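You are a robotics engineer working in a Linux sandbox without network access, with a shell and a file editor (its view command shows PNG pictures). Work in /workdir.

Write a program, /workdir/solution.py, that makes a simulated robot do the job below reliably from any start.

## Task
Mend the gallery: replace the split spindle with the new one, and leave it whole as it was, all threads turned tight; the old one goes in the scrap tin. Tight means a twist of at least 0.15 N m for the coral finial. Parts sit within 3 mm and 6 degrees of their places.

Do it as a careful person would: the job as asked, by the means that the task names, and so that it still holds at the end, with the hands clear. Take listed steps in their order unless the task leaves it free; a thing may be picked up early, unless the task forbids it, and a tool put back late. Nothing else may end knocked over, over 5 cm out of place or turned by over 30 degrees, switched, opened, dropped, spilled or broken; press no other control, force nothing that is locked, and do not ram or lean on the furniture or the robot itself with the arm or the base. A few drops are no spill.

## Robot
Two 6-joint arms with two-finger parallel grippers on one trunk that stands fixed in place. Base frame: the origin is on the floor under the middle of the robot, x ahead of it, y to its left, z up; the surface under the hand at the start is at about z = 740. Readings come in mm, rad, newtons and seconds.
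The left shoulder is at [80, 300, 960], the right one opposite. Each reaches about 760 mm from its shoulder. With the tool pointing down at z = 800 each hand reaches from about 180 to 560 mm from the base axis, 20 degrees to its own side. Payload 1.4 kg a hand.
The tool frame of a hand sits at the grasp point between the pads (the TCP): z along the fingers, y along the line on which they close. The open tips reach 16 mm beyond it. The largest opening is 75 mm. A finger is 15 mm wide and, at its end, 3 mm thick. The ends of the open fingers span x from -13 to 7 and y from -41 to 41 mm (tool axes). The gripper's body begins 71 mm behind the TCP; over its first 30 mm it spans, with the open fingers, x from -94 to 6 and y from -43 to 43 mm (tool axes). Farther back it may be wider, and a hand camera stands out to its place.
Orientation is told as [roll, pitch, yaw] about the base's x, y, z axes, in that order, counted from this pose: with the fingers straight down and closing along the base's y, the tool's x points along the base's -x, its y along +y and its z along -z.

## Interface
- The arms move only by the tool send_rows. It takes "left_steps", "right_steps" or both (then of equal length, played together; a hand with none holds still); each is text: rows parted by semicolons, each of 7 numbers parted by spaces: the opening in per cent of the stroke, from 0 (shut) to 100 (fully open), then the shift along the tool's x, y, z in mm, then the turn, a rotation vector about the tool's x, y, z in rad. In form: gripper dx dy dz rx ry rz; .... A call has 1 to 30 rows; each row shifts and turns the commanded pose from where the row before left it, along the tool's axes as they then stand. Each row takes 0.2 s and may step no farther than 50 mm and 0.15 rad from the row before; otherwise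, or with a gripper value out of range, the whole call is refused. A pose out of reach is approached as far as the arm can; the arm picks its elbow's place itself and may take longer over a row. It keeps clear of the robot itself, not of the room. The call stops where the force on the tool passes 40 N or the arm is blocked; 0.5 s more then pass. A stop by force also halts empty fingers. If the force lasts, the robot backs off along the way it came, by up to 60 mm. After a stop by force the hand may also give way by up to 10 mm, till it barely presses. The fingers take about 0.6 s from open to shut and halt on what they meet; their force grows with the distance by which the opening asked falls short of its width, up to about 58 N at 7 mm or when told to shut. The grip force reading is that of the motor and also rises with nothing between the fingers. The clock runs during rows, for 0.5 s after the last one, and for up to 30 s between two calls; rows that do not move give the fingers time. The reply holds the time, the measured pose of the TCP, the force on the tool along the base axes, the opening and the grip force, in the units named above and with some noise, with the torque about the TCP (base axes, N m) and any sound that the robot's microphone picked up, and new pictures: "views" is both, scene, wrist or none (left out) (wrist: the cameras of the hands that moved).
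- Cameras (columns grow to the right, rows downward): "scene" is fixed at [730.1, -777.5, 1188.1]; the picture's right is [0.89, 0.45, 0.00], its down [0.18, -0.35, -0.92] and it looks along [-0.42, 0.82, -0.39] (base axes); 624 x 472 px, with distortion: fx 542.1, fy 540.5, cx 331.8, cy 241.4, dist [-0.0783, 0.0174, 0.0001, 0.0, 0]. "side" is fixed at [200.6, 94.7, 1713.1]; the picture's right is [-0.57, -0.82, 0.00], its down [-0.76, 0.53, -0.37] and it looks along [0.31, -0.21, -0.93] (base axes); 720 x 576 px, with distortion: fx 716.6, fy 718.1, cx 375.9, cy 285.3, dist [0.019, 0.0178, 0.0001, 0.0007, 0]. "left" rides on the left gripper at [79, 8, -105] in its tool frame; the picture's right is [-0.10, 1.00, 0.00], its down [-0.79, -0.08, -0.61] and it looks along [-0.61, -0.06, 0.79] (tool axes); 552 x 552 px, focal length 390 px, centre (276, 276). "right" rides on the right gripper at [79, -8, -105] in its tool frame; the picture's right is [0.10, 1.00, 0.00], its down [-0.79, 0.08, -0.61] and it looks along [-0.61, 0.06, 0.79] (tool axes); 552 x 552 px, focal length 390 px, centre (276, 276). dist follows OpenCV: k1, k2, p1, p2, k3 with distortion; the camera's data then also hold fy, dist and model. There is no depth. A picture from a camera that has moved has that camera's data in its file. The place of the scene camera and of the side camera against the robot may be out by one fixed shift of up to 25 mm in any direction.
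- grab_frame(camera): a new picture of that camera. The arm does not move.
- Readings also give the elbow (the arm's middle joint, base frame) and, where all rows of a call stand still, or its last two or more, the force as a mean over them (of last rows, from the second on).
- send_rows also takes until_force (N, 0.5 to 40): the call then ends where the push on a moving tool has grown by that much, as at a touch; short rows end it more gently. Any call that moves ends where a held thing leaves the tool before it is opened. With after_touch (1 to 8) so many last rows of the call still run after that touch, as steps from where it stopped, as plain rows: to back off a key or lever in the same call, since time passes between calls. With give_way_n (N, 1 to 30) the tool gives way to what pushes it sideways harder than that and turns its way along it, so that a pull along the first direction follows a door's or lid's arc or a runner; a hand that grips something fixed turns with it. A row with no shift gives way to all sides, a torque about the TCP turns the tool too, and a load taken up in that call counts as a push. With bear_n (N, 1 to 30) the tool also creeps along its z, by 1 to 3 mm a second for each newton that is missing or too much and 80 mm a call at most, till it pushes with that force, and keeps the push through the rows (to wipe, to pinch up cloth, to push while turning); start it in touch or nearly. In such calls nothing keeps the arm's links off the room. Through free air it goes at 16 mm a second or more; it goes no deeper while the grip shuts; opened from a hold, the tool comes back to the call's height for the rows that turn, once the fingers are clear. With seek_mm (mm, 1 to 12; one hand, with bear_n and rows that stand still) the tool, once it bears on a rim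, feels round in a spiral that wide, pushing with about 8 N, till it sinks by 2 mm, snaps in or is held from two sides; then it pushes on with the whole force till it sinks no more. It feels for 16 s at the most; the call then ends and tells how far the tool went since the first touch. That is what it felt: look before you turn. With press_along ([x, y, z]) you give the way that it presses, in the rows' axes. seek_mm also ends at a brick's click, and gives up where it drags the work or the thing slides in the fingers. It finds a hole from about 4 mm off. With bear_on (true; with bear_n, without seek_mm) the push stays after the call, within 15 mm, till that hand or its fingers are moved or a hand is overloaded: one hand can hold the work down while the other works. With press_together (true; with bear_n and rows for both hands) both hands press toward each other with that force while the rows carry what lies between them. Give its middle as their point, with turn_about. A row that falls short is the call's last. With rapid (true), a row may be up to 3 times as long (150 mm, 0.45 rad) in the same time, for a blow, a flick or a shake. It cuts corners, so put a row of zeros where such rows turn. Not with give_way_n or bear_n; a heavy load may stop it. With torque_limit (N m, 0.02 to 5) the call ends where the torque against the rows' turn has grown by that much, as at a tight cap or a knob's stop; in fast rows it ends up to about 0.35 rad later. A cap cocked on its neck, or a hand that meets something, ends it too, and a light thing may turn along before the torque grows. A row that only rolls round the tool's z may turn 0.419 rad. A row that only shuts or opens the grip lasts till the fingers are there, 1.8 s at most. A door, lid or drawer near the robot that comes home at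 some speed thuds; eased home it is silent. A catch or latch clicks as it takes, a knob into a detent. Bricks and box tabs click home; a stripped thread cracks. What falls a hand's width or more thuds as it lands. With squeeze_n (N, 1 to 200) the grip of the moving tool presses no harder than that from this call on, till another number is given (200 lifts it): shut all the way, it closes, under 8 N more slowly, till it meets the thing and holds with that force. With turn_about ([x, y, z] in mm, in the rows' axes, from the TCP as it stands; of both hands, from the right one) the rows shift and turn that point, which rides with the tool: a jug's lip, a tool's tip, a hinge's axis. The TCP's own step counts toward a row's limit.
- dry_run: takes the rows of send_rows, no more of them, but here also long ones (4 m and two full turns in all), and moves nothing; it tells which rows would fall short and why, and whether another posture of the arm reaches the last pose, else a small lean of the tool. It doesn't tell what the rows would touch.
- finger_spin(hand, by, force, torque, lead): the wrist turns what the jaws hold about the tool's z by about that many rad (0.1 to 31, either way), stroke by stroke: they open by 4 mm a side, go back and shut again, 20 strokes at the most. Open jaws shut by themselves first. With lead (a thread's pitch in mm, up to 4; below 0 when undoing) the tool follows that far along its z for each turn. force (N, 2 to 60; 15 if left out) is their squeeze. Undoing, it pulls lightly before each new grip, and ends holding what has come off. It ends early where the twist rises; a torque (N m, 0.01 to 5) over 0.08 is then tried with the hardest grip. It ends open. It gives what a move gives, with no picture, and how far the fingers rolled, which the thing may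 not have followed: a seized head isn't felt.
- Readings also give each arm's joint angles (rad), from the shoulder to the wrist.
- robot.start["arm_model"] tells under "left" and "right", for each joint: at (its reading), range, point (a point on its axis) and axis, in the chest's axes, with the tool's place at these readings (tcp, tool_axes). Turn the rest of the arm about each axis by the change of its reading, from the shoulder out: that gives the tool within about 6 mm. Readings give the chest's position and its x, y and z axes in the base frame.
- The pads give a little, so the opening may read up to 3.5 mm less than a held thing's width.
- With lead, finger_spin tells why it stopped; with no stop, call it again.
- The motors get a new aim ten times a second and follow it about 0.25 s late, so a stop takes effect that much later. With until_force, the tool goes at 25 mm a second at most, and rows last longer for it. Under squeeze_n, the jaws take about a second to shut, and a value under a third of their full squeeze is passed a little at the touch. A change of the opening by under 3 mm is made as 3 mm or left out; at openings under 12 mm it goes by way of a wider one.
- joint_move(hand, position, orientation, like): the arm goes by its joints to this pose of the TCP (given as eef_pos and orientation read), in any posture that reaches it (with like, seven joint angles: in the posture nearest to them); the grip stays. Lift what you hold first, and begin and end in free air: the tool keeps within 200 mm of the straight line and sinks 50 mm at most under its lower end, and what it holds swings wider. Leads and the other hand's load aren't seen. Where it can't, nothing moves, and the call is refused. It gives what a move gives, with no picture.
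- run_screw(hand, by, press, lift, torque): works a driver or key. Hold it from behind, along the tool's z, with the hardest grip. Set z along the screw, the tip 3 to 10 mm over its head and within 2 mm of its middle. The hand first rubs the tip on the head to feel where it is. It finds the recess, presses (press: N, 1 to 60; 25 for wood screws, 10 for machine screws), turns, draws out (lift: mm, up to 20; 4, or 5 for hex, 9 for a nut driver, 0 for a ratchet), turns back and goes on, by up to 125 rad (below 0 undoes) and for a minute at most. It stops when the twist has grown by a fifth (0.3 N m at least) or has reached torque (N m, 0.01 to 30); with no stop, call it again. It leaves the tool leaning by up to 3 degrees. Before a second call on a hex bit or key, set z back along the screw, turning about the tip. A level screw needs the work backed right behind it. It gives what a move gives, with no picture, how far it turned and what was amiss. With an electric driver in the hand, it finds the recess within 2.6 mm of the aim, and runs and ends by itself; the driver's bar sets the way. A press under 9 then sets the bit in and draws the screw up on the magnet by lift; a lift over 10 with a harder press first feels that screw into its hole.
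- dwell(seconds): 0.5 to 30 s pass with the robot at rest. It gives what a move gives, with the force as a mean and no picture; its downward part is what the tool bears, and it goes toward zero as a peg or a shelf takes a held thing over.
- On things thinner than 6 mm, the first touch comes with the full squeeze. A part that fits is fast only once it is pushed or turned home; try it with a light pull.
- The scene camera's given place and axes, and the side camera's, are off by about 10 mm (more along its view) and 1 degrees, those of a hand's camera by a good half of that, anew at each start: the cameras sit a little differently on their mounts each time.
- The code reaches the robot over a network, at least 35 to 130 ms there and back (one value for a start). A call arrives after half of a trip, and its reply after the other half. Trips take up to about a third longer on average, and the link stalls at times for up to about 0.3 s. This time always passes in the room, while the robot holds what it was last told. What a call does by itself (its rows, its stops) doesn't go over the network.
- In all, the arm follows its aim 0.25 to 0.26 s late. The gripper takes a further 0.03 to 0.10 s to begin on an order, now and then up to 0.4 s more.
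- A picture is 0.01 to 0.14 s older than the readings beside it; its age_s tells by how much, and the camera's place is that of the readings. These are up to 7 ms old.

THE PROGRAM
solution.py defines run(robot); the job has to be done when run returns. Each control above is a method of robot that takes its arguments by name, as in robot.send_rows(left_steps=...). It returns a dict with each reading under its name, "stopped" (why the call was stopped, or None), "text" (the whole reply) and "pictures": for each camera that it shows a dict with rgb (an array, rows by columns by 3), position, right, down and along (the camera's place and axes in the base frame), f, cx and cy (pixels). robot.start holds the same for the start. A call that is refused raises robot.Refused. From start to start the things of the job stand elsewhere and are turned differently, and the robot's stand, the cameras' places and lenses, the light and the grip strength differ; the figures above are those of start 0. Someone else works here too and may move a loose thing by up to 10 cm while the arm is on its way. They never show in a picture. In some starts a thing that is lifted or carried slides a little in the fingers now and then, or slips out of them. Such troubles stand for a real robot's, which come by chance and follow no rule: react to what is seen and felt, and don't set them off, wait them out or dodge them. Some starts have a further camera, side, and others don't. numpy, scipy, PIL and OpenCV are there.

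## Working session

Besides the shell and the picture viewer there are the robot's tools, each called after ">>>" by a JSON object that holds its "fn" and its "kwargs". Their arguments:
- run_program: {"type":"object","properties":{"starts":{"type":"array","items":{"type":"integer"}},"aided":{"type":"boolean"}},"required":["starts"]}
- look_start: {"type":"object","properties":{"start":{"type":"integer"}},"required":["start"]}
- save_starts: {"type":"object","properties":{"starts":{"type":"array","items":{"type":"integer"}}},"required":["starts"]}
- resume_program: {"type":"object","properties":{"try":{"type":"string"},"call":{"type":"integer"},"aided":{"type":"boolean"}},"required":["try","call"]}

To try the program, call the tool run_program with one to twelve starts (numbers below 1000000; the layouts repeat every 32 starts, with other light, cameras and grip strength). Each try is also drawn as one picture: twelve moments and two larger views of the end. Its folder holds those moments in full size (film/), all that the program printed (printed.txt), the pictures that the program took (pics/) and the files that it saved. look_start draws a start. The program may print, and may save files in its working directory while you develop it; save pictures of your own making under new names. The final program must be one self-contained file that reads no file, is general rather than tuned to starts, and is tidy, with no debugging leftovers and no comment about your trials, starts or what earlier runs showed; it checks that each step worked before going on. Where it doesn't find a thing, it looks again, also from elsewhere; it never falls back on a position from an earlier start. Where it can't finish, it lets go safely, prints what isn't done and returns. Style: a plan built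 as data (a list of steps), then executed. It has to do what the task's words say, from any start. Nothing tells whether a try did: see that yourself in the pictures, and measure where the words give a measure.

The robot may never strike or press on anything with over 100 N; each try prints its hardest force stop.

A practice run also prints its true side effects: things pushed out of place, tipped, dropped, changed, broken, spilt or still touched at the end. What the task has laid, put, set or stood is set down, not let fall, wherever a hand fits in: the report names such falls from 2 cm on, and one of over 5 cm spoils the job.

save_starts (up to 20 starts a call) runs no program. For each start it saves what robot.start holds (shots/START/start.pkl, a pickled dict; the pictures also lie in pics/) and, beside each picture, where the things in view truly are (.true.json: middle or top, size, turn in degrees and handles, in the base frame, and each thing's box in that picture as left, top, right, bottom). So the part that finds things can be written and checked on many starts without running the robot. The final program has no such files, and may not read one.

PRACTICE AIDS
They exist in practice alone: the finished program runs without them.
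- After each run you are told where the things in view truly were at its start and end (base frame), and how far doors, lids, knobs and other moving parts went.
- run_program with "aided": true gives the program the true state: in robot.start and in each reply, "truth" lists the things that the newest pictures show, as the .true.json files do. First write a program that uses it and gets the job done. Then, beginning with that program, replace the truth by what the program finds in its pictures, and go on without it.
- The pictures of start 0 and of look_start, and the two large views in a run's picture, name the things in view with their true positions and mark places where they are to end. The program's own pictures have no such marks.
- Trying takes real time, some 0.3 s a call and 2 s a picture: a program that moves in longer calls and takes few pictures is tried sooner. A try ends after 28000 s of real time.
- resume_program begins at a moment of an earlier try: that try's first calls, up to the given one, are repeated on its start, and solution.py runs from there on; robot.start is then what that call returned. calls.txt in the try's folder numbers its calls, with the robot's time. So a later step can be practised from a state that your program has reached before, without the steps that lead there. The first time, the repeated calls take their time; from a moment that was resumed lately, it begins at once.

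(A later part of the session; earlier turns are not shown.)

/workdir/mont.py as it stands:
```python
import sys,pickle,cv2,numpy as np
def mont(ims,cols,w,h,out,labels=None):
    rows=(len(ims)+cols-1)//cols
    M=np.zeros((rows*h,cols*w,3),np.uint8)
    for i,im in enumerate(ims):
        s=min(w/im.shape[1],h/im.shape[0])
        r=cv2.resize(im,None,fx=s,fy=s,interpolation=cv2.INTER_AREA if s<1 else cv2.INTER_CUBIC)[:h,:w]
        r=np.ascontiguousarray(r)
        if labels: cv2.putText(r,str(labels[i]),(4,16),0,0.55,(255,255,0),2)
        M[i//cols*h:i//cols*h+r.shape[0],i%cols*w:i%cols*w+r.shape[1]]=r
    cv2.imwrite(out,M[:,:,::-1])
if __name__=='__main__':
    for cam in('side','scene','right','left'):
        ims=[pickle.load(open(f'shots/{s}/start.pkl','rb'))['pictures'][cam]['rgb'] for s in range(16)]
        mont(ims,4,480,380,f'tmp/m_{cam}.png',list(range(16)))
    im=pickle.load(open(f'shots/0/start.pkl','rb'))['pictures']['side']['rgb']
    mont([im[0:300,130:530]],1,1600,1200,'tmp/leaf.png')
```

>>> {"fn": "run_program", "kwargs": {"starts": [384,386,389,390,391,392,393,397,403,407,411,415], "aided": false}}

```text
start 384: the program ran to its end; ended at 1119 s after 534 calls; force stops 0; side effects: none; picture: runs/031_start384/film.png
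truly, at the start (base frame, mm): spindle middle [508.0, -70.0, 822.0], turned -90.0 degrees; spindle middle [488.0, -425.0, 796.0], turned -90.0 degrees; spindle middle [508.0, -160.0, 822.0], turned -90.0 degrees; spindle middle [508.0, -205.0, 822.0], turned -90.0 degrees; spindle middle [508.0, -250.0, 822.0], turned -90.0 degrees; gallery rail middle [508.0, -160.0, 859.0], turned -90.0 degrees; oak capping strip middle [508.0, -160.0, 870.0], turned -90.0 degrees; brass collar middle [508.0, -20.0, 878.0], turned -90.0 degrees; brass collar middle [508.0, -300.0, 878.0], turned -90.0 degrees; coral finial middle [508.0, -20.0, 899.0], turned -90.0 degrees; coral finial middle [508.0, -300.0, 899.0], turned -90.0 degrees; split spindle middle [508.0, -115.0, 822.0], turned -90.0 degrees; scrap tray top [528.0, 140.0, 756.0], turned -90.0 degrees; repair work board middle [443.0, -160.0, 753.0], turned -90.0 degrees; dresser gallery middle [473.0, -160.0, 822.0], turned -90.0 degrees; scrap tin middle [528.0, 140.0, 764.0], turned -90.0 degrees
truly, at the end (base frame, mm): spindle middle [507.0, -70.0, 822.0], turned -90.0 degrees; spindle middle [507.0, -115.0, 822.0], turned -44.0 degrees; spindle middle [507.0, -160.0, 822.0], turned -90.0 degrees; spindle middle [507.0, -205.0, 822.0], turned -90.0 degrees; spindle middle [508.0, -250.0, 822.0], turned -90.0 degrees; gallery rail middle [507.0, -160.0, 859.0], turned -89.0 degrees; oak capping strip middle [507.0, -160.0, 870.0], turned -90.0 degrees; brass collar middle [506.0, -19.0, 878.0], turned -87.0 degrees; brass collar middle [509.0, -300.0, 878.0], turned -90.0 degrees; coral finial middle [507.0, -19.0, 899.0], turned -75.0 degrees; coral finial middle [508.0, -299.0, 899.0], turned 107.0 degrees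; split spindle middle [528.0, 138.0, 764.0], turned 0.0 degrees; scrap tray top [528.0, 140.0, 756.0], turned -90.0 degrees; repair work board middle [443.0, -160.0, 753.0], turned -90.0 degrees; dresser gallery middle [472.0, -160.0, 822.0], turned -90.0 degrees
The gallery is mended.

start 386: the program ran to its end; ended at 1098 s after 545 calls; force stops 0; side effects: none; picture: runs/031_start386/film.png
truly, at the start (base frame, mm): spindle middle [458.0, -70.0, 822.0], turned -90.0 degrees; spindle middle [438.0, -425.0, 796.0], turned -90.0 degrees; spindle middle [458.0, -160.0, 822.0], turned -90.0 degrees; spindle middle [458.0, -205.0, 822.0], turned -90.0 degrees; spindle middle [458.0, -250.0, 822.0], turned -90.0 degrees; gallery rail middle [458.0, -160.0, 859.0], turned -90.0 degrees; oak capping strip middle [458.0, -160.0, 870.0], turned -90.0 degrees; brass collar middle [458.0, -20.0, 878.0], turned -90.0 degrees; brass collar middle [458.0, -300.0, 878.0], turned -90.0 degrees; coral finial middle [458.0, -20.0, 899.0], turned -90.0 degrees; coral finial middle [458.0, -300.0, 899.0], turned -90.0 degrees; split spindle middle [458.0, -115.0, 822.0], turned -90.0 degrees; scrap tray top [478.0, 140.0, 756.0], turned -90.0 degrees; dresser gallery middle [423.0, -160.0, 822.0], turned -90.0 degrees; repair work board middle [393.0, -160.0, 753.0], turned -90.0 degrees; scrap tin middle [478.0, 140.0, 764.0], turned -90.0 degrees
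truly, at the end (base frame, mm): spindle middle [457.0, -69.0, 822.0], turned -90.0 degrees; spindle middle [457.0, -114.0, 822.0], turned -45.0 degrees; spindle middle [457.0, -159.0, 822.0], turned -90.0 degrees; spindle middle [457.0, -204.0, 822.0], turned -90.0 degrees; spindle middle [457.0, -249.0, 822.0], turned -90.0 degrees; gallery rail middle [457.0, -158.0, 859.0], turned -90.0 degrees; oak capping strip middle [457.0, -159.0, 870.0], turned -90.0 degrees; brass collar middle [457.0, -19.0, 878.0], turned -97.0 degrees; brass collar middle [457.0, -299.0, 878.0], turned -74.0 degrees; coral finial middle [457.0, -19.0, 899.0], turned -96.0 degrees; coral finial middle [458.0, -299.0, 899.0], turned -119.0 degrees; split spindle middle [483.0, 149.0, 764.0], turned -45.0 degrees; scrap tray top [478.0, 140.0, 756.0], turned -90.0 degrees; repair work board middle [393.0, -160.0, 753.0], turned -90.0 degrees; dresser gallery middle [422.0, -159.0, 822.0], turned -90.0 degrees; scrap tin middle [478.0, 140.0, 764.0], turned -90.0 degrees
put on left collar: the left collar is not where it should be
The gallery is mended.

start 389: the program ran to its end; ended at 1084 s after 506 calls; force stops 0; side effects: none; picture: runs/031_start389/film.png
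truly, at the start (base frame, mm): spindle middle [338.0, 239.0, 822.0], turned -45.0 degrees; spindle middle [575.0, -26.0, 796.0], turned -45.0 degrees; spindle middle [402.0, 175.0, 822.0], turned -45.0 degrees; spindle middle [433.0, 144.0, 822.0], turned -45.0 degrees; spindle middle [465.0, 112.0, 822.0], turned -45.0 degrees; gallery rail middle [402.0, 175.0, 859.0], turned -45.0 degrees; oak capping strip middle [402.0, 175.0, 870.0], turned -45.0 degrees; brass collar middle [303.0, 274.0, 878.0], turned -45.0 degrees; brass collar middle [501.0, 76.0, 878.0], turned -45.0 degrees; coral finial middle [303.0, 274.0, 899.0], turned -45.0 degrees; coral finial middle [501.0, 76.0, 899.0], turned -45.0 degrees; split spindle middle [370.0, 207.0, 822.0], turned -45.0 degrees; dresser gallery middle [377.0, 151.0, 822.0], turned -45.0 degrees; gallery leaflet middle [587.0, 334.0, 873.0], turned -44.0 degrees; repair work board middle [356.0, 129.0, 753.0], turned -45.0 degrees; scrap tin middle [204.0, 402.0, 764.0], turned -45.0 degrees
truly, at the end (base frame, mm): spindle middle [339.0, 239.0, 822.0], turned -45.0 degrees; spindle middle [370.0, 208.0, 822.0], turned -30.0 degrees; spindle middle [402.0, 175.0, 822.0], turned -45.0 degrees; spindle middle [434.0, 143.0, 822.0], turned -45.0 degrees; spindle middle [465.0, 111.0, 822.0], turned -45.0 degrees; gallery rail middle [402.0, 175.0, 859.0], turned -46.0 degrees; oak capping strip middle [402.0, 175.0, 870.0], turned -45.0 degrees; brass collar middle [303.0, 275.0, 878.0], turned -50.0 degrees; brass collar middle [500.0, 75.0, 878.0], turned -45.0 degrees; coral finial middle [303.0, 275.0, 899.0], turned -100.0 degrees; coral finial middle [501.0, 76.0, 899.0], turned -146.0 degrees; split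 spindle middle [205.0, 396.0, 763.0], turned -105.0 degrees; scrap tray top [204.0, 402.0, 756.0], turned -45.0 degrees; scrap tin middle [204.0, 402.0, 764.0], turned -45.0 degrees; dresser gallery middle [377.0, 151.0, 822.0], turned -45.0 degrees; paint-spattered t-shirt middle [326.0, 628.0, 780.0], its own corners (two of the hem, then the upper outer ends) [[236.0, 551.0, 742.0], [321.0, 650.0, 741.0], [329.0, 481.0, 741.0], [226.0, 625.0, 741.0]], the middle of its top edge [438.0, 705.0, 746.0], 13% lying open
The gallery is mended.

start 390: the program ran to its end; ended at 1042 s after 470 calls; force stops 0; side effects: none; picture: runs/031_start390/film.png
truly, at the start (base frame, mm): spindle middle [408.0, 30.0, 822.0], turned -90.0 degrees; spindle middle [388.0, -325.0, 796.0], turned -90.0 degrees; spindle middle [408.0, -60.0, 822.0], turned -90.0 degrees; spindle middle [408.0, -105.0, 822.0], turned -90.0 degrees; spindle middle [408.0, -150.0, 822.0], turned -90.0 degrees; gallery rail middle [408.0, -60.0, 859.0], turned -90.0 degrees; oak capping strip middle [408.0, -60.0, 870.0], turned -90.0 degrees; brass collar middle [408.0, 80.0, 878.0], turned -90.0 degrees; brass collar middle [408.0, -200.0, 878.0], turned -90.0 degrees; coral finial middle [408.0, 80.0, 899.0], turned -90.0 degrees; coral finial middle [408.0, -200.0, 899.0], turned -90.0 degrees; split spindle middle [408.0, -15.0, 822.0], turned -90.0 degrees; scrap tray top [428.0, 240.0, 756.0], turned -90.0 degrees; scrap tin middle [428.0, 240.0, 764.0], turned -90.0 degrees; dresser gallery middle [373.0, -60.0, 822.0], turned -90.0 degrees; repair work board middle [343.0, -60.0, 753.0], turned -90.0 degrees
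truly, at the end (base frame, mm): spindle middle [409.0, 30.0, 822.0], turned -90.0 degrees; spindle middle [409.0, -15.0, 822.0], turned -61.0 degrees; spindle middle [409.0, -60.0, 822.0], turned -90.0 degrees; spindle middle [408.0, -105.0, 822.0], turned -90.0 degrees; spindle middle [408.0, -150.0, 822.0], turned -90.0 degrees; gallery rail middle [408.0, -60.0, 859.0], turned -90.0 degrees; oak capping strip middle [409.0, -61.0, 870.0], turned -90.0 degrees; brass collar middle [409.0, 80.0, 878.0], turned -91.0 degrees; brass collar middle [408.0, -200.0, 878.0], turned -75.0 degrees; coral finial middle [409.0, 80.0, 899.0], turned -126.0 degrees; coral finial middle [408.0, -200.0, 899.0], turned 168.0 degrees; split spindle middle [425.0, 233.0, 764.0], turned -14.0 degrees; scrap tray top [428.0, 240.0, 756.0], turned -90.0 degrees; scrap tin middle [428.0, 240.0, 764.0], turned -90.0 degrees; repair work board middle [343.0, -60.0, 753.0], turned -90.0 degrees; dresser gallery middle [374.0, -60.0, 822.0], turned -90.0 degrees
The gallery is mended.

start 391: the program ran to its end; ended at 1058 s after 489 calls; force stops 0; side effects: none; picture: runs/031_start391/film.png
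truly, at the start (base frame, mm): spindle middle [408.0, -20.0, 822.0], turned -90.0 degrees; spindle middle [388.0, -375.0, 796.0], turned -90.0 degrees; spindle middle [408.0, -110.0, 822.0], turned -90.0 degrees; spindle middle [408.0, -155.0, 822.0], turned -90.0 degrees; spindle middle [408.0, -200.0, 822.0], turned -90.0 degrees; gallery rail middle [408.0, -110.0, 859.0], turned -90.0 degrees; oak capping strip middle [408.0, -110.0, 870.0], turned -90.0 degrees; brass collar middle [408.0, 30.0, 878.0], turned -90.0 degrees; brass collar middle [408.0, -250.0, 878.0], turned -90.0 degrees; coral finial middle [408.0, 30.0, 899.0], turned -90.0 degrees; coral finial middle [408.0, -250.0, 899.0], turned -90.0 degrees; split spindle middle [408.0, -65.0, 822.0], turned -90.0 degrees; scrap tray top [428.0, 190.0, 756.0], turned -90.0 degrees; scrap tin middle [428.0, 190.0, 764.0], turned -90.0 degrees; repair work board middle [343.0, -110.0, 753.0], turned -90.0 degrees; dresser gallery middle [373.0, -110.0, 822.0], turned -90.0 degrees
truly, at the end (base frame, mm): spindle middle [409.0, -21.0, 822.0], turned -90.0 degrees; spindle middle [408.0, -66.0, 822.0], turned -44.0 degrees; spindle middle [408.0, -111.0, 822.0], turned -90.0 degrees; spindle middle [408.0, -156.0, 822.0], turned -90.0 degrees; spindle middle [408.0, -201.0, 822.0], turned -90.0 degrees; gallery rail middle [408.0, -111.0, 859.0], turned -90.0 degrees; oak capping strip middle [408.0, -109.0, 870.0], turned -90.0 degrees; brass collar middle [408.0, 30.0, 878.0], turned -112.0 degrees; brass collar middle [408.0, -251.0, 878.0], turned -93.0 degrees; coral finial middle [409.0, 30.0, 899.0], turned -135.0 degrees; coral finial middle [409.0, -250.0, 899.0], turned -108.0 degrees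; split spindle middle [426.0, 180.0, 764.0], turned -15.0 degrees; scrap tray top [428.0, 190.0, 756.0], turned -90.0 degrees; scrap tin middle [428.0, 190.0, 764.0], turned -90.0 degrees; dresser gallery middle [374.0, -110.0, 822.0], turned -90.0 degrees; repair work board middle [343.0, -110.0, 753.0], turned -90.0 degrees
The gallery is mended.

start 392: the program ran to its end; ended at 1048 s after 492 calls; force stops 0; side effects: none; picture: runs/031_start392/film.png
truly, at the start (base frame, mm): spindle middle [458.0, -20.0, 822.0], turned -90.0 degrees; spindle middle [438.0, -375.0, 796.0], turned -90.0 degrees; spindle middle [458.0, -110.0, 822.0], turned -90.0 degrees; spindle middle [458.0, -155.0, 822.0], turned -90.0 degrees; spindle middle [458.0, -200.0, 822.0], turned -90.0 degrees; gallery rail middle [458.0, -110.0, 859.0], turned -90.0 degrees; oak capping strip middle [458.0, -110.0, 870.0], turned -90.0 degrees; brass collar middle [458.0, 30.0, 878.0], turned -90.0 degrees; brass collar middle [458.0, -250.0, 878.0], turned -90.0 degrees; coral finial middle [458.0, 30.0, 899.0], turned -90.0 degrees; coral finial middle [458.0, -250.0, 899.0], turned -90.0 degrees; split spindle middle [458.0, -65.0, 822.0], turned -90.0 degrees; scrap tray top [478.0, 190.0, 756.0], turned -90.0 degrees; scrap tin middle [478.0, 190.0, 764.0], turned -90.0 degrees; repair work board middle [393.0, -110.0, 753.0], turned -90.0 degrees; dresser gallery middle [423.0, -110.0, 822.0], turned -90.0 degrees
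truly, at the end (base frame, mm): spindle middle [459.0, -20.0, 822.0], turned -90.0 degrees; spindle middle [460.0, -65.0, 822.0], turned -45.0 degrees; spindle middle [459.0, -110.0, 822.0], turned -90.0 degrees; spindle middle [459.0, -155.0, 822.0], turned -90.0 degrees; spindle middle [458.0, -200.0, 822.0], turned -90.0 degrees; gallery rail middle [459.0, -111.0, 859.0], turned -90.0 degrees; oak capping strip middle [459.0, -110.0, 870.0], turned -91.0 degrees; brass collar middle [460.0, 31.0, 878.0], turned -91.0 degrees; brass collar middle [459.0, -250.0, 878.0], turned -93.0 degrees; coral finial middle [460.0, 30.0, 899.0], turned -141.0 degrees; coral finial middle [458.0, -250.0, 899.0], turned -116.0 degrees; split spindle middle [477.0, 184.0, 764.0], turned -16.0 degrees; scrap tray top [478.0, 190.0, 756.0], turned -90.0 degrees; scrap tin middle [478.0, 190.0, 764.0], turned -90.0 degrees; repair work board middle [393.0, -110.0, 753.0], turned -90.0 degrees; dresser gallery middle [424.0, -110.0, 822.0], turned -90.0 degrees
The gallery is mended.

start 393: the program ran to its end; ended at 1144 s after 538 calls; force stops 0; side effects: none; picture: runs/031_start393/film.png
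truly, at the start (base frame, mm): spindle middle [373.0, 204.0, 822.0], turned -45.0 degrees; spindle middle [610.0, -62.0, 796.0], turned -45.0 degrees; spindle middle [437.0, 140.0, 822.0], turned -45.0 degrees; spindle middle [469.0, 108.0, 822.0], turned -45.0 degrees; spindle middle [501.0, 76.0, 822.0], turned -45.0 degrees; gallery rail middle [437.0, 140.0, 859.0], turned -45.0 degrees; oak capping strip middle [437.0, 140.0, 870.0], turned -45.0 degrees; brass collar middle [338.0, 239.0, 878.0], turned -45.0 degrees; brass collar middle [536.0, 41.0, 878.0], turned -45.0 degrees; coral finial middle [338.0, 239.0, 899.0], turned -45.0 degrees; coral finial middle [536.0, 41.0, 899.0], turned -45.0 degrees; split spindle middle [405.0, 172.0, 822.0], turned -45.0 degrees; scrap tray top [239.0, 366.0, 756.0], turned -45.0 degrees; gallery leaflet middle [599.0, 334.0, 873.0], turned -36.0 degrees; scrap tin middle [239.0, 366.0, 764.0], turned -45.0 degrees; dresser gallery middle [412.0, 115.0, 822.0], turned -45.0 degrees
truly, at the end (base frame, mm): spindle middle [374.0, 204.0, 822.0], turned -45.0 degrees; spindle middle [406.0, 172.0, 822.0], turned -30.0 degrees; spindle middle [438.0, 141.0, 822.0], turned -45.0 degrees; spindle middle [470.0, 109.0, 822.0], turned -45.0 degrees; spindle middle [501.0, 77.0, 822.0], turned -45.0 degrees; gallery rail middle [438.0, 140.0, 859.0], turned -45.0 degrees; oak capping strip middle [438.0, 140.0, 870.0], turned -45.0 degrees; brass collar middle [339.0, 240.0, 878.0], turned -47.0 degrees; brass collar middle [537.0, 42.0, 878.0], turned -44.0 degrees; coral finial middle [339.0, 240.0, 899.0], turned 113.0 degrees; coral finial middle [537.0, 42.0, 899.0], turned -127.0 degrees; split spindle middle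 [235.0, 363.0, 763.0], turned -106.0 degrees; scrap tray top [239.0, 366.0, 756.0], turned -45.0 degrees; scrap tin middle [239.0, 366.0, 764.0], turned -45.0 degrees; paint-spattered t-shirt middle [362.0, 593.0, 780.0], its own corners (two of the hem, then the upper outer ends) [[272.0, 516.0, 742.0], [356.0, 615.0, 741.0], [364.0, 446.0, 741.0], [261.0, 590.0, 741.0]], the middle of its top edge [474.0, 669.0, 746.0], 13% lying open; dresser gallery middle [413.0, 116.0, 822.0], turned -45.0 degrees
The gallery is mended.

start 397: the program ran to its end; ended at 1043 s after 468 calls; force stops 0; side effects: none; picture: runs/031_start397/film.png
truly, at the start (base frame, mm): spindle middle [458.0, 30.0, 822.0], turned -90.0 degrees; spindle middle [438.0, -325.0, 796.0], turned -90.0 degrees; spindle middle [458.0, -60.0, 822.0], turned -90.0 degrees; spindle middle [458.0, -105.0, 822.0], turned -90.0 degrees; spindle middle [458.0, -150.0, 822.0], turned -90.0 degrees; gallery rail middle [458.0, -60.0, 859.0], turned -90.0 degrees; oak capping strip middle [458.0, -60.0, 870.0], turned -90.0 degrees; brass collar middle [458.0, 80.0, 878.0], turned -90.0 degrees; brass collar middle [458.0, -200.0, 878.0], turned -90.0 degrees; coral finial middle [458.0, 80.0, 899.0], turned -90.0 degrees; coral finial middle [458.0, -200.0, 899.0], turned -90.0 degrees; split spindle middle [458.0, -15.0, 822.0], turned -90.0 degrees; scrap tray top [478.0, 240.0, 756.0], turned -90.0 degrees; scrap tin middle [478.0, 240.0, 764.0], turned -90.0 degrees; repair work board middle [393.0, -60.0, 753.0], turned -90.0 degrees; dresser gallery middle [423.0, -60.0, 822.0], turned -90.0 degrees
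truly, at the end (base frame, mm): spindle middle [459.0, 30.0, 822.0], turned -90.0 degrees; spindle middle [459.0, -15.0, 822.0], turned -59.0 degrees; spindle middle [459.0, -60.0, 822.0], turned -90.0 degrees; spindle middle [459.0, -105.0, 822.0], turned -90.0 degrees; spindle middle [458.0, -150.0, 822.0], turned -90.0 degrees; gallery rail middle [458.0, -61.0, 859.0], turned -90.0 degrees; oak capping strip middle [458.0, -61.0, 870.0], turned -90.0 degrees; brass collar middle [459.0, 81.0, 878.0], turned -103.0 degrees; brass collar middle [458.0, -200.0, 878.0], turned -93.0 degrees; coral finial middle [459.0, 80.0, 899.0], turned -110.0 degrees; coral finial middle [459.0, -200.0, 899.0], turned 174.0 degrees; split spindle middle [480.0, 234.0, 764.0], turned 0.0 degrees; scrap tray top [478.0, 240.0, 756.0], turned -90.0 degrees; scrap tin middle [478.0, 240.0, 764.0], turned -90.0 degrees; repair work board middle [393.0, -60.0, 753.0], turned -90.0 degrees
The gallery is mended.

start 403: the program ran to its end; ended at 1043 s after 495 calls; force stops 0; side effects: none; picture: runs/031_start403/film.png
truly, at the start (base frame, mm): spindle middle [458.0, -120.0, 822.0], turned -90.0 degrees; spindle middle [438.0, -475.0, 796.0], turned -90.0 degrees; spindle middle [458.0, -210.0, 822.0], turned -90.0 degrees; spindle middle [458.0, -255.0, 822.0], turned -90.0 degrees; spindle middle [458.0, -300.0, 822.0], turned -90.0 degrees; gallery rail middle [458.0, -210.0, 859.0], turned -90.0 degrees; oak capping strip middle [458.0, -210.0, 870.0], turned -90.0 degrees; brass collar middle [458.0, -70.0, 878.0], turned -90.0 degrees; brass collar middle [458.0, -350.0, 878.0], turned -90.0 degrees; coral finial middle [458.0, -70.0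, 899.0], turned -90.0 degrees; coral finial middle [458.0, -350.0, 899.0], turned -90.0 degrees; split spindle middle [458.0, -165.0, 822.0], turned -90.0 degrees; scrap tray top [478.0, 90.0, 756.0], turned -90.0 degrees; dresser gallery middle [423.0, -210.0, 822.0], turned -90.0 degrees; repair work board middle [393.0, -210.0, 753.0], turned -90.0 degrees; scrap tin middle [478.0, 90.0, 764.0], turned -90.0 degrees
truly, at the end (base frame, mm): spindle middle [458.0, -120.0, 822.0], turned -90.0 degrees; spindle middle [458.0, -164.0, 822.0], turned -45.0 degrees; spindle middle [458.0, -209.0, 822.0], turned -90.0 degrees; spindle middle [458.0, -254.0, 822.0], turned -90.0 degrees; spindle middle [458.0, -299.0, 822.0], turned -90.0 degrees; gallery rail middle [457.0, -210.0, 859.0], turned -90.0 degrees; oak capping strip middle [457.0, -210.0, 870.0], turned -90.0 degrees; brass collar middle [458.0, -69.0, 878.0], turned -76.0 degrees; brass collar middle [457.0, -350.0, 878.0], turned -91.0 degrees; coral finial middle [458.0, -69.0, 899.0], turned -123.0 degrees; coral finial middle [458.0, -349.0, 899.0], turned -109.0 degrees; split spindle middle [487.0, 92.0, 764.0], turned -77.0 degrees; scrap tray top [478.0, 90.0, 756.0], turned -90.0 degrees; dresser gallery middle [423.0, -209.0, 822.0], turned -90.0 degrees; repair work board middle [393.0, -210.0, 753.0], turned -90.0 degrees
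The gallery is mended.

start 407: the program ran to its end; ended at 1192 s after 515 calls; force stops 0; side effects: none; picture: runs/031_start407/film.png
truly, at the start (base frame, mm): spindle middle [508.0, -120.0, 822.0], turned -90.0 degrees; spindle middle [488.0, -475.0, 796.0], turned -90.0 degrees; spindle middle [508.0, -210.0, 822.0], turned -90.0 degrees; spindle middle [508.0, -255.0, 822.0], turned -90.0 degrees; spindle middle [508.0, -300.0, 822.0], turned -90.0 degrees; gallery rail middle [508.0, -210.0, 859.0], turned -90.0 degrees; oak capping strip middle [508.0, -210.0, 870.0], turned -90.0 degrees; brass collar middle [508.0, -70.0, 878.0], turned -90.0 degrees; brass collar middle [508.0, -350.0, 878.0], turned -90.0 degrees; coral finial middle [508.0, -70.0, 899.0], turned -90.0 degrees; coral finial middle [508.0, -350.0, 899.0], turned -90.0 degrees; split spindle middle [508.0, -165.0, 822.0], turned -90.0 degrees; scrap tray top [528.0, 90.0, 756.0], turned -90.0 degrees; scrap tin middle [528.0, 90.0, 764.0], turned -90.0 degrees; paint-spattered t-shirt middle [775.0, 164.0, 780.0], its own corners (two of the hem, then the upper outer ends) [[657.0, 173.0, 742.0], [786.0, 183.0, 741.0], [673.0, 58.0, 741.0], [702.0, 233.0, 741.0]], the middle of its top edge [908.0, 138.0, 746.0], 13% lying open; corner block middle [545.0, -850.0, 747.0], turned -90.0 degrees
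truly, at the end (base frame, mm): spindle middle [509.0, -120.0, 822.0], turned -90.0 degrees; spindle middle [509.0, -165.0, 822.0], turned -45.0 degrees; spindle middle [509.0, -210.0, 822.0], turned -90.0 degrees; spindle middle [510.0, -255.0, 822.0], turned -90.0 degrees; spindle middle [510.0, -300.0, 822.0], turned -90.0 degrees; gallery rail middle [509.0, -211.0, 859.0], turned -90.0 degrees; oak capping strip middle [509.0, -211.0, 870.0], turned -90.0 degrees; brass collar middle [509.0, -71.0, 878.0], turned -92.0 degrees; brass collar middle [510.0, -351.0, 878.0], turned -87.0 degrees; coral finial middle [509.0, -70.0, 899.0], turned -118.0 degrees; coral finial middle [510.0, -350.0, 899.0], turned -160.0 degrees; split spindle middle [539.0, 100.0, 764.0], turned 135.0 degrees; scrap tray top [528.0, 90.0, 756.0], turned -90.0 degrees; repair work board middle [443.0, -210.0, 753.0], turned -90.0 degrees; dresser gallery middle [474.0, -210.0, 822.0], turned -90.0 degrees
The gallery is mended.

start 411: the program ran to its end; ended at 1043 s after 491 calls; force stops 0; side effects: none; picture: runs/031_start411/film.png
truly, at the start (base frame, mm): spindle middle [458.0, -120.0, 822.0], turned -90.0 degrees; spindle middle [438.0, -475.0, 796.0], turned -90.0 degrees; spindle middle [458.0, -210.0, 822.0], turned -90.0 degrees; spindle middle [458.0, -255.0, 822.0], turned -90.0 degrees; spindle middle [458.0, -300.0, 822.0], turned -90.0 degrees; gallery rail middle [458.0, -210.0, 859.0], turned -90.0 degrees; oak capping strip middle [458.0, -210.0, 870.0], turned -90.0 degrees; brass collar middle [458.0, -70.0, 878.0], turned -90.0 degrees; brass collar middle [458.0, -350.0, 878.0], turned -90.0 degrees; coral finial middle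 [458.0, -70.0, 899.0], turned -90.0 degrees; coral finial middle [458.0, -350.0, 899.0], turned -90.0 degrees; split spindle middle [458.0, -165.0, 822.0], turned -90.0 degrees; scrap tray top [478.0, 90.0, 756.0], turned -90.0 degrees; dresser gallery middle [423.0, -210.0, 822.0], turned -90.0 degrees; repair work board middle [393.0, -210.0, 753.0], turned -90.0 degrees; scrap tin middle [478.0, 90.0, 764.0], turned -90.0 degrees
truly, at the end (base frame, mm): spindle middle [459.0, -120.0, 822.0], turned -90.0 degrees; spindle middle [459.0, -165.0, 822.0], turned -60.0 degrees; spindle middle [459.0, -210.0, 822.0], turned -90.0 degrees; spindle middle [459.0, -255.0, 822.0], turned -90.0 degrees; spindle middle [459.0, -300.0, 822.0], turned -90.0 degrees; gallery rail middle [459.0, -211.0, 859.0], turned -90.0 degrees; oak capping strip middle [459.0, -211.0, 870.0], turned -90.0 degrees; brass collar middle [459.0, -70.0, 878.0], turned -92.0 degrees; brass collar middle [460.0, -351.0, 878.0], turned -90.0 degrees; coral finial middle [459.0, -70.0, 899.0], turned -149.0 degrees; coral finial middle [459.0, -350.0, 899.0], turned -133.0 degrees; split spindle middle [491.0, 90.0, 763.0], turned -76.0 degrees; scrap tray top [478.0, 90.0, 756.0], turned -90.0 degrees; dresser gallery middle [424.0, -210.0, 822.0], turned -90.0 degrees; repair work board middle [393.0, -210.0, 753.0], turned -90.0 degrees
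The gallery is mended.

start 415: the program ran to its end; ended at 991 s after 459 calls; force stops 0; side effects: none; picture: runs/031_start415/film.png
truly, at the start (base frame, mm): spindle middle [458.0, 30.0, 822.0], turned -90.0 degrees; spindle middle [438.0, -325.0, 796.0], turned -90.0 degrees; spindle middle [458.0, -60.0, 822.0], turned -90.0 degrees; spindle middle [458.0, -105.0, 822.0], turned -90.0 degrees; spindle middle [458.0, -150.0, 822.0], turned -90.0 degrees; gallery rail middle [458.0, -60.0, 859.0], turned -90.0 degrees; oak capping strip middle [458.0, -60.0, 870.0], turned -90.0 degrees; brass collar middle [458.0, 80.0, 878.0], turned -90.0 degrees; brass collar middle [458.0, -200.0, 878.0], turned -90.0 degrees; coral finial middle [458.0, 80.0, 899.0], turned -90.0 degrees; coral finial middle [458.0, -200.0, 899.0], turned -90.0 degrees; split spindle middle [458.0, -15.0, 822.0], turned -90.0 degrees; scrap tray top [478.0, 240.0, 756.0], turned -90.0 degrees; scrap tin middle [478.0, 240.0, 764.0], turned -90.0 degrees; repair work board middle [393.0, -60.0, 753.0], turned -90.0 degrees; dresser gallery middle [423.0, -60.0, 822.0], turned -90.0 degrees
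truly, at the end (base frame, mm): spindle middle [459.0, 30.0, 822.0], turned -90.0 degrees; spindle middle [459.0, -15.0, 822.0], turned -60.0 degrees; spindle middle [459.0, -60.0, 822.0], turned -90.0 degrees; spindle middle [460.0, -105.0, 822.0], turned -90.0 degrees; spindle middle [460.0, -150.0, 822.0], turned -90.0 degrees; gallery rail middle [459.0, -61.0, 859.0], turned -89.0 degrees; oak capping strip middle [459.0, -60.0, 870.0], turned -90.0 degrees; brass collar middle [458.0, 80.0, 878.0], turned -76.0 degrees; brass collar middle [461.0, -200.0, 878.0], turned -92.0 degrees; coral finial middle [458.0, 80.0, 899.0], turned -139.0 degrees; coral finial middle [461.0, -200.0, 899.0], turned -50.0 degrees; split spindle middle [476.0, 230.0, 764.0], turned -15.0 degrees; scrap tray top [478.0, 240.0, 756.0], turned -90.0 degrees; scrap tin middle [478.0, 240.0, 764.0], turned -90.0 degrees; repair work board middle [393.0, -60.0, 753.0], turned -90.0 degrees
The gallery is mended.
```

```bash
cd /workdir; cmp solution.py tmp/solution_v8.py && echo same; ls runs/031_start415 runs/031_start415/film; head -5 runs/031_start415/calls.txt | cut -c1-200; cat runs/031_*/printed.txt | sort | uniq -c
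```

```text
same
runs/031_start415:
calls.txt
film
film.png
pics
printed.txt
solution.py

runs/031_start415/film:
00_0s.png
01_39s.png
02_72s.png
03_121s.png
04_175s.png
05_224s.png
06_322s.png
07_403s.png
08_572s.png
09_797s.png
10_885s.png
11_991s.png
1 5.0 s send_rows
2 9.6 s send_rows
3 12.0 s send_rows
4 12.0 s grab_frame
5 17.8 s send_rows
     12 The gallery is mended.
      1 put on left collar: the left collar is not where it should be
```

View /workdir/runs/031_start415/film.png

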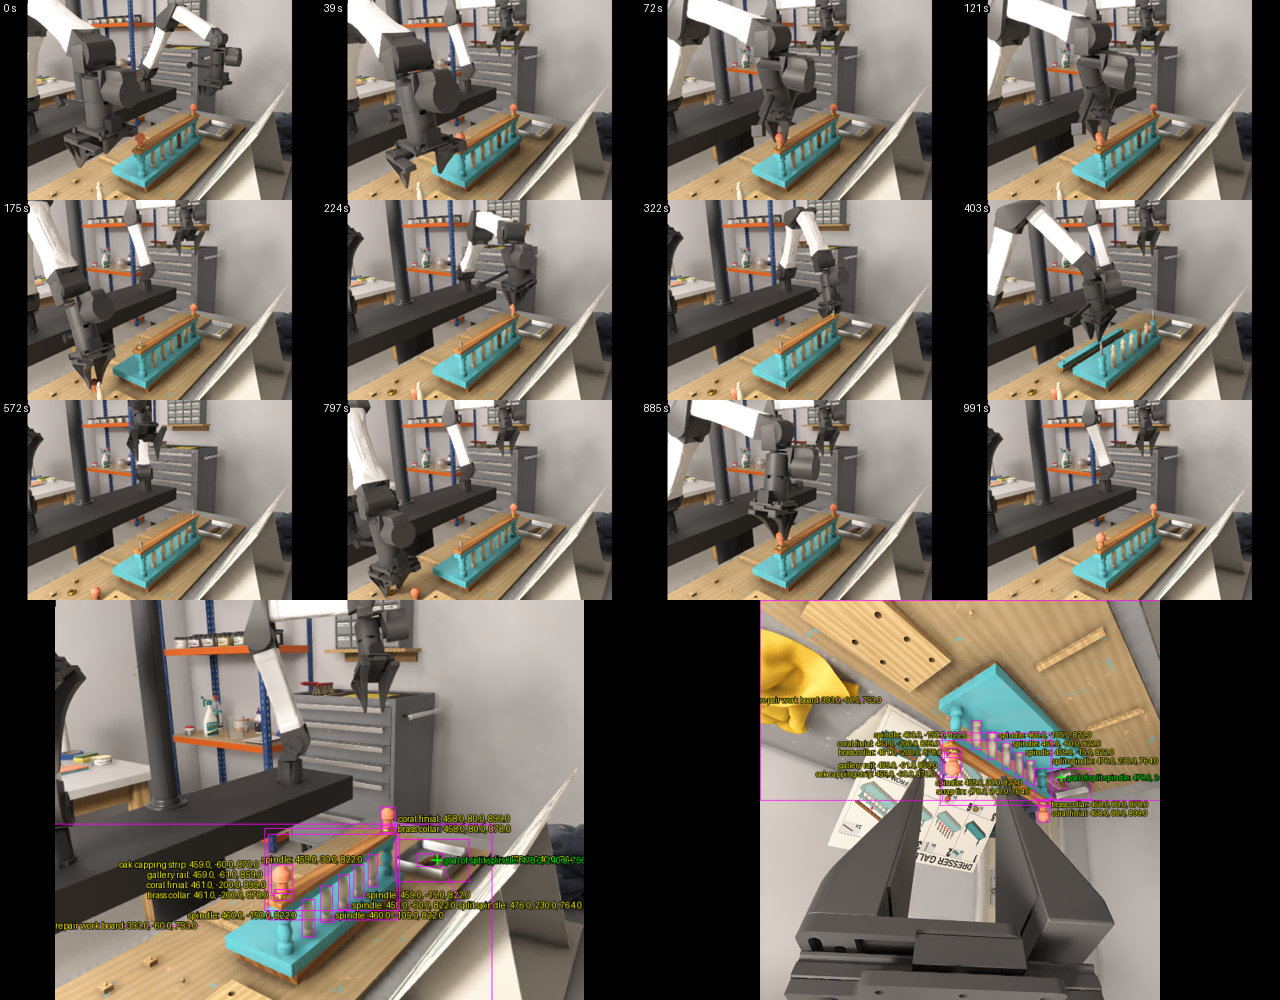

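```bash
cd /workdir; cat rec.py; python3 rec.py "-3,1" 031_386
```

```text
"""rec.py RUN_start... : pictures round each recover() of a run without log"""
import sys,glob,cv2
from mont import mont
ims=[];lab=[];a,b=eval(sys.argv[1])
for r in sys.argv[2:]:
    d='runs/'+r.replace('_','_start');C=[l.split() for l in open(d+'/calls.txt')]
    P=[f for f in sorted(glob.glob(d+'/pics/*.png'),key=lambda f:int(f.split('/')[-1].split('_')[0])) if '/000_' not in f];G=[i for i,c in enumerate(C) if c[3]=='grab_frame']
    print(r,len(P),len(G))
    for i in range(len(C)-1):
        if C[i][3]==C[i+1][3]=='dwell':
            k=sum(g<i for g in G);print(' recover at call',C[i][:2])
            for j in range(k+a,k+b): ims.append(cv2.imread(P[j])[::-1,::-1,::-1]);lab.append(f'{r} c{G[j]+1} {P[j].split("_")[-1][0]}')
mont(ims,b-a,1600//(b-a),1600//(b-a),'tmp/pm.png',lab)
031_386 207 207Traceback (most recent call last):
  File "/workdir/rec.py", line 13, in <module>
    mont(ims,b-a,1600//(b-a),1600//(b-a),'tmp/pm.png',lab)
    ~~~~^^^^^^^^^^^^^^^^^^^^^^^^^^^^^^^^^^^^^^^^^^^^^^^^^^
  File "/workdir/mont.py", line 11, in mont
    cv2.imwrite(out,M[:,:,::-1])
    ~~~~~~~~~~~^^^^^^^^^^^^^^^^^
cv2.error: OpenCV(4.12.0) /io/opencv/modules/imgcodecs/src/loadsave.cpp:1146: error: (-215:Assertion failed) !_img.empty() in function 'imwrite'
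```

View /workdir/tmp/pm.png

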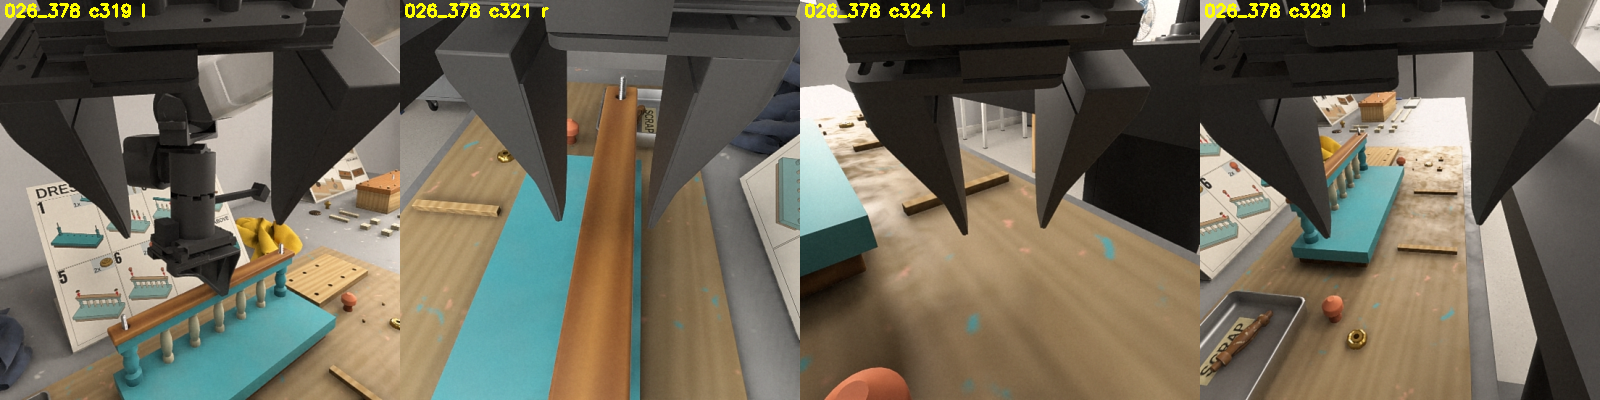

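```bash
cd /workdir; wc -l runs/031_start386/calls.txt; grep -n dwell runs/031_start386/calls.txt | tr '\n' ';'; echo; tail -3 runs/031_start386/calls.txt; awk '{if(p&&$2-p>9)print $0, $2-p; p=$2}' runs/031_start386/calls.txt; ls runs/031_start386/pics | wc -l; ls runs/031_start386/film; cat runs/031_start386/printed.txt
```

```text
545 runs/031_start386/calls.txt
313:313 633.8 s dwell;315:315 636.1 s dwell;
543 1091.6 s grab_frame
544 1093.8 s send_rows
545 1097.8 s send_rows
422
00_0s.png
01_38s.png
02_80s.png
03_129s.png
04_190s.png
05_272s.png
06_337s.png
07_474s.png
08_653s.png
09_810s.png
10_948s.png
11_1098s.png
put on left collar: the left collar is not where it should be
The gallery is mended.
```

```bash
cd /workdir; sed -n 305,330p runs/031_start386/calls.txt | tr '\n' ';'; sed -i "s/if C\[i\]\[3\]==C\[i+1\]\[3\]=='dwell':/if C[i][3]=='dwell' and 'dwell' in [c[3] for c in C[i+1:i+4]] and C[i+1][3]!='grab_frame':/" rec.py; python3 rec.py "-3,2" 031_386
```

```text
305 619.0 s send_rows;306 619.3 s grab_frame;307 619.5 s grab_frame;308 622.2 s send_rows;309 622.3 s grab_frame;310 627.6 s send_rows;311 632.5 s send_rows;312 632.5 s grab_frame;313 633.8 s dwell;314 635.0 s send_rows;315 636.1 s dwell;316 641.7 s send_rows;317 645.4 s send_rows;318 645.4 s grab_frame;319 652.8 s send_rows;320 652.9 s grab_frame;321 657.3 s send_rows;322 657.4 s grab_frame;323 662.7 s send_rows;324 668.0 s send_rows;325 668.1 s grab_frame;326 671.0 s send_rows;327 671.1 s grab_frame;328 674.2 s send_rows;329 674.2 s grab_frame;330 677.3 s send_rows;031_386 207 207
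 recover at call ['313', '633.8']
```

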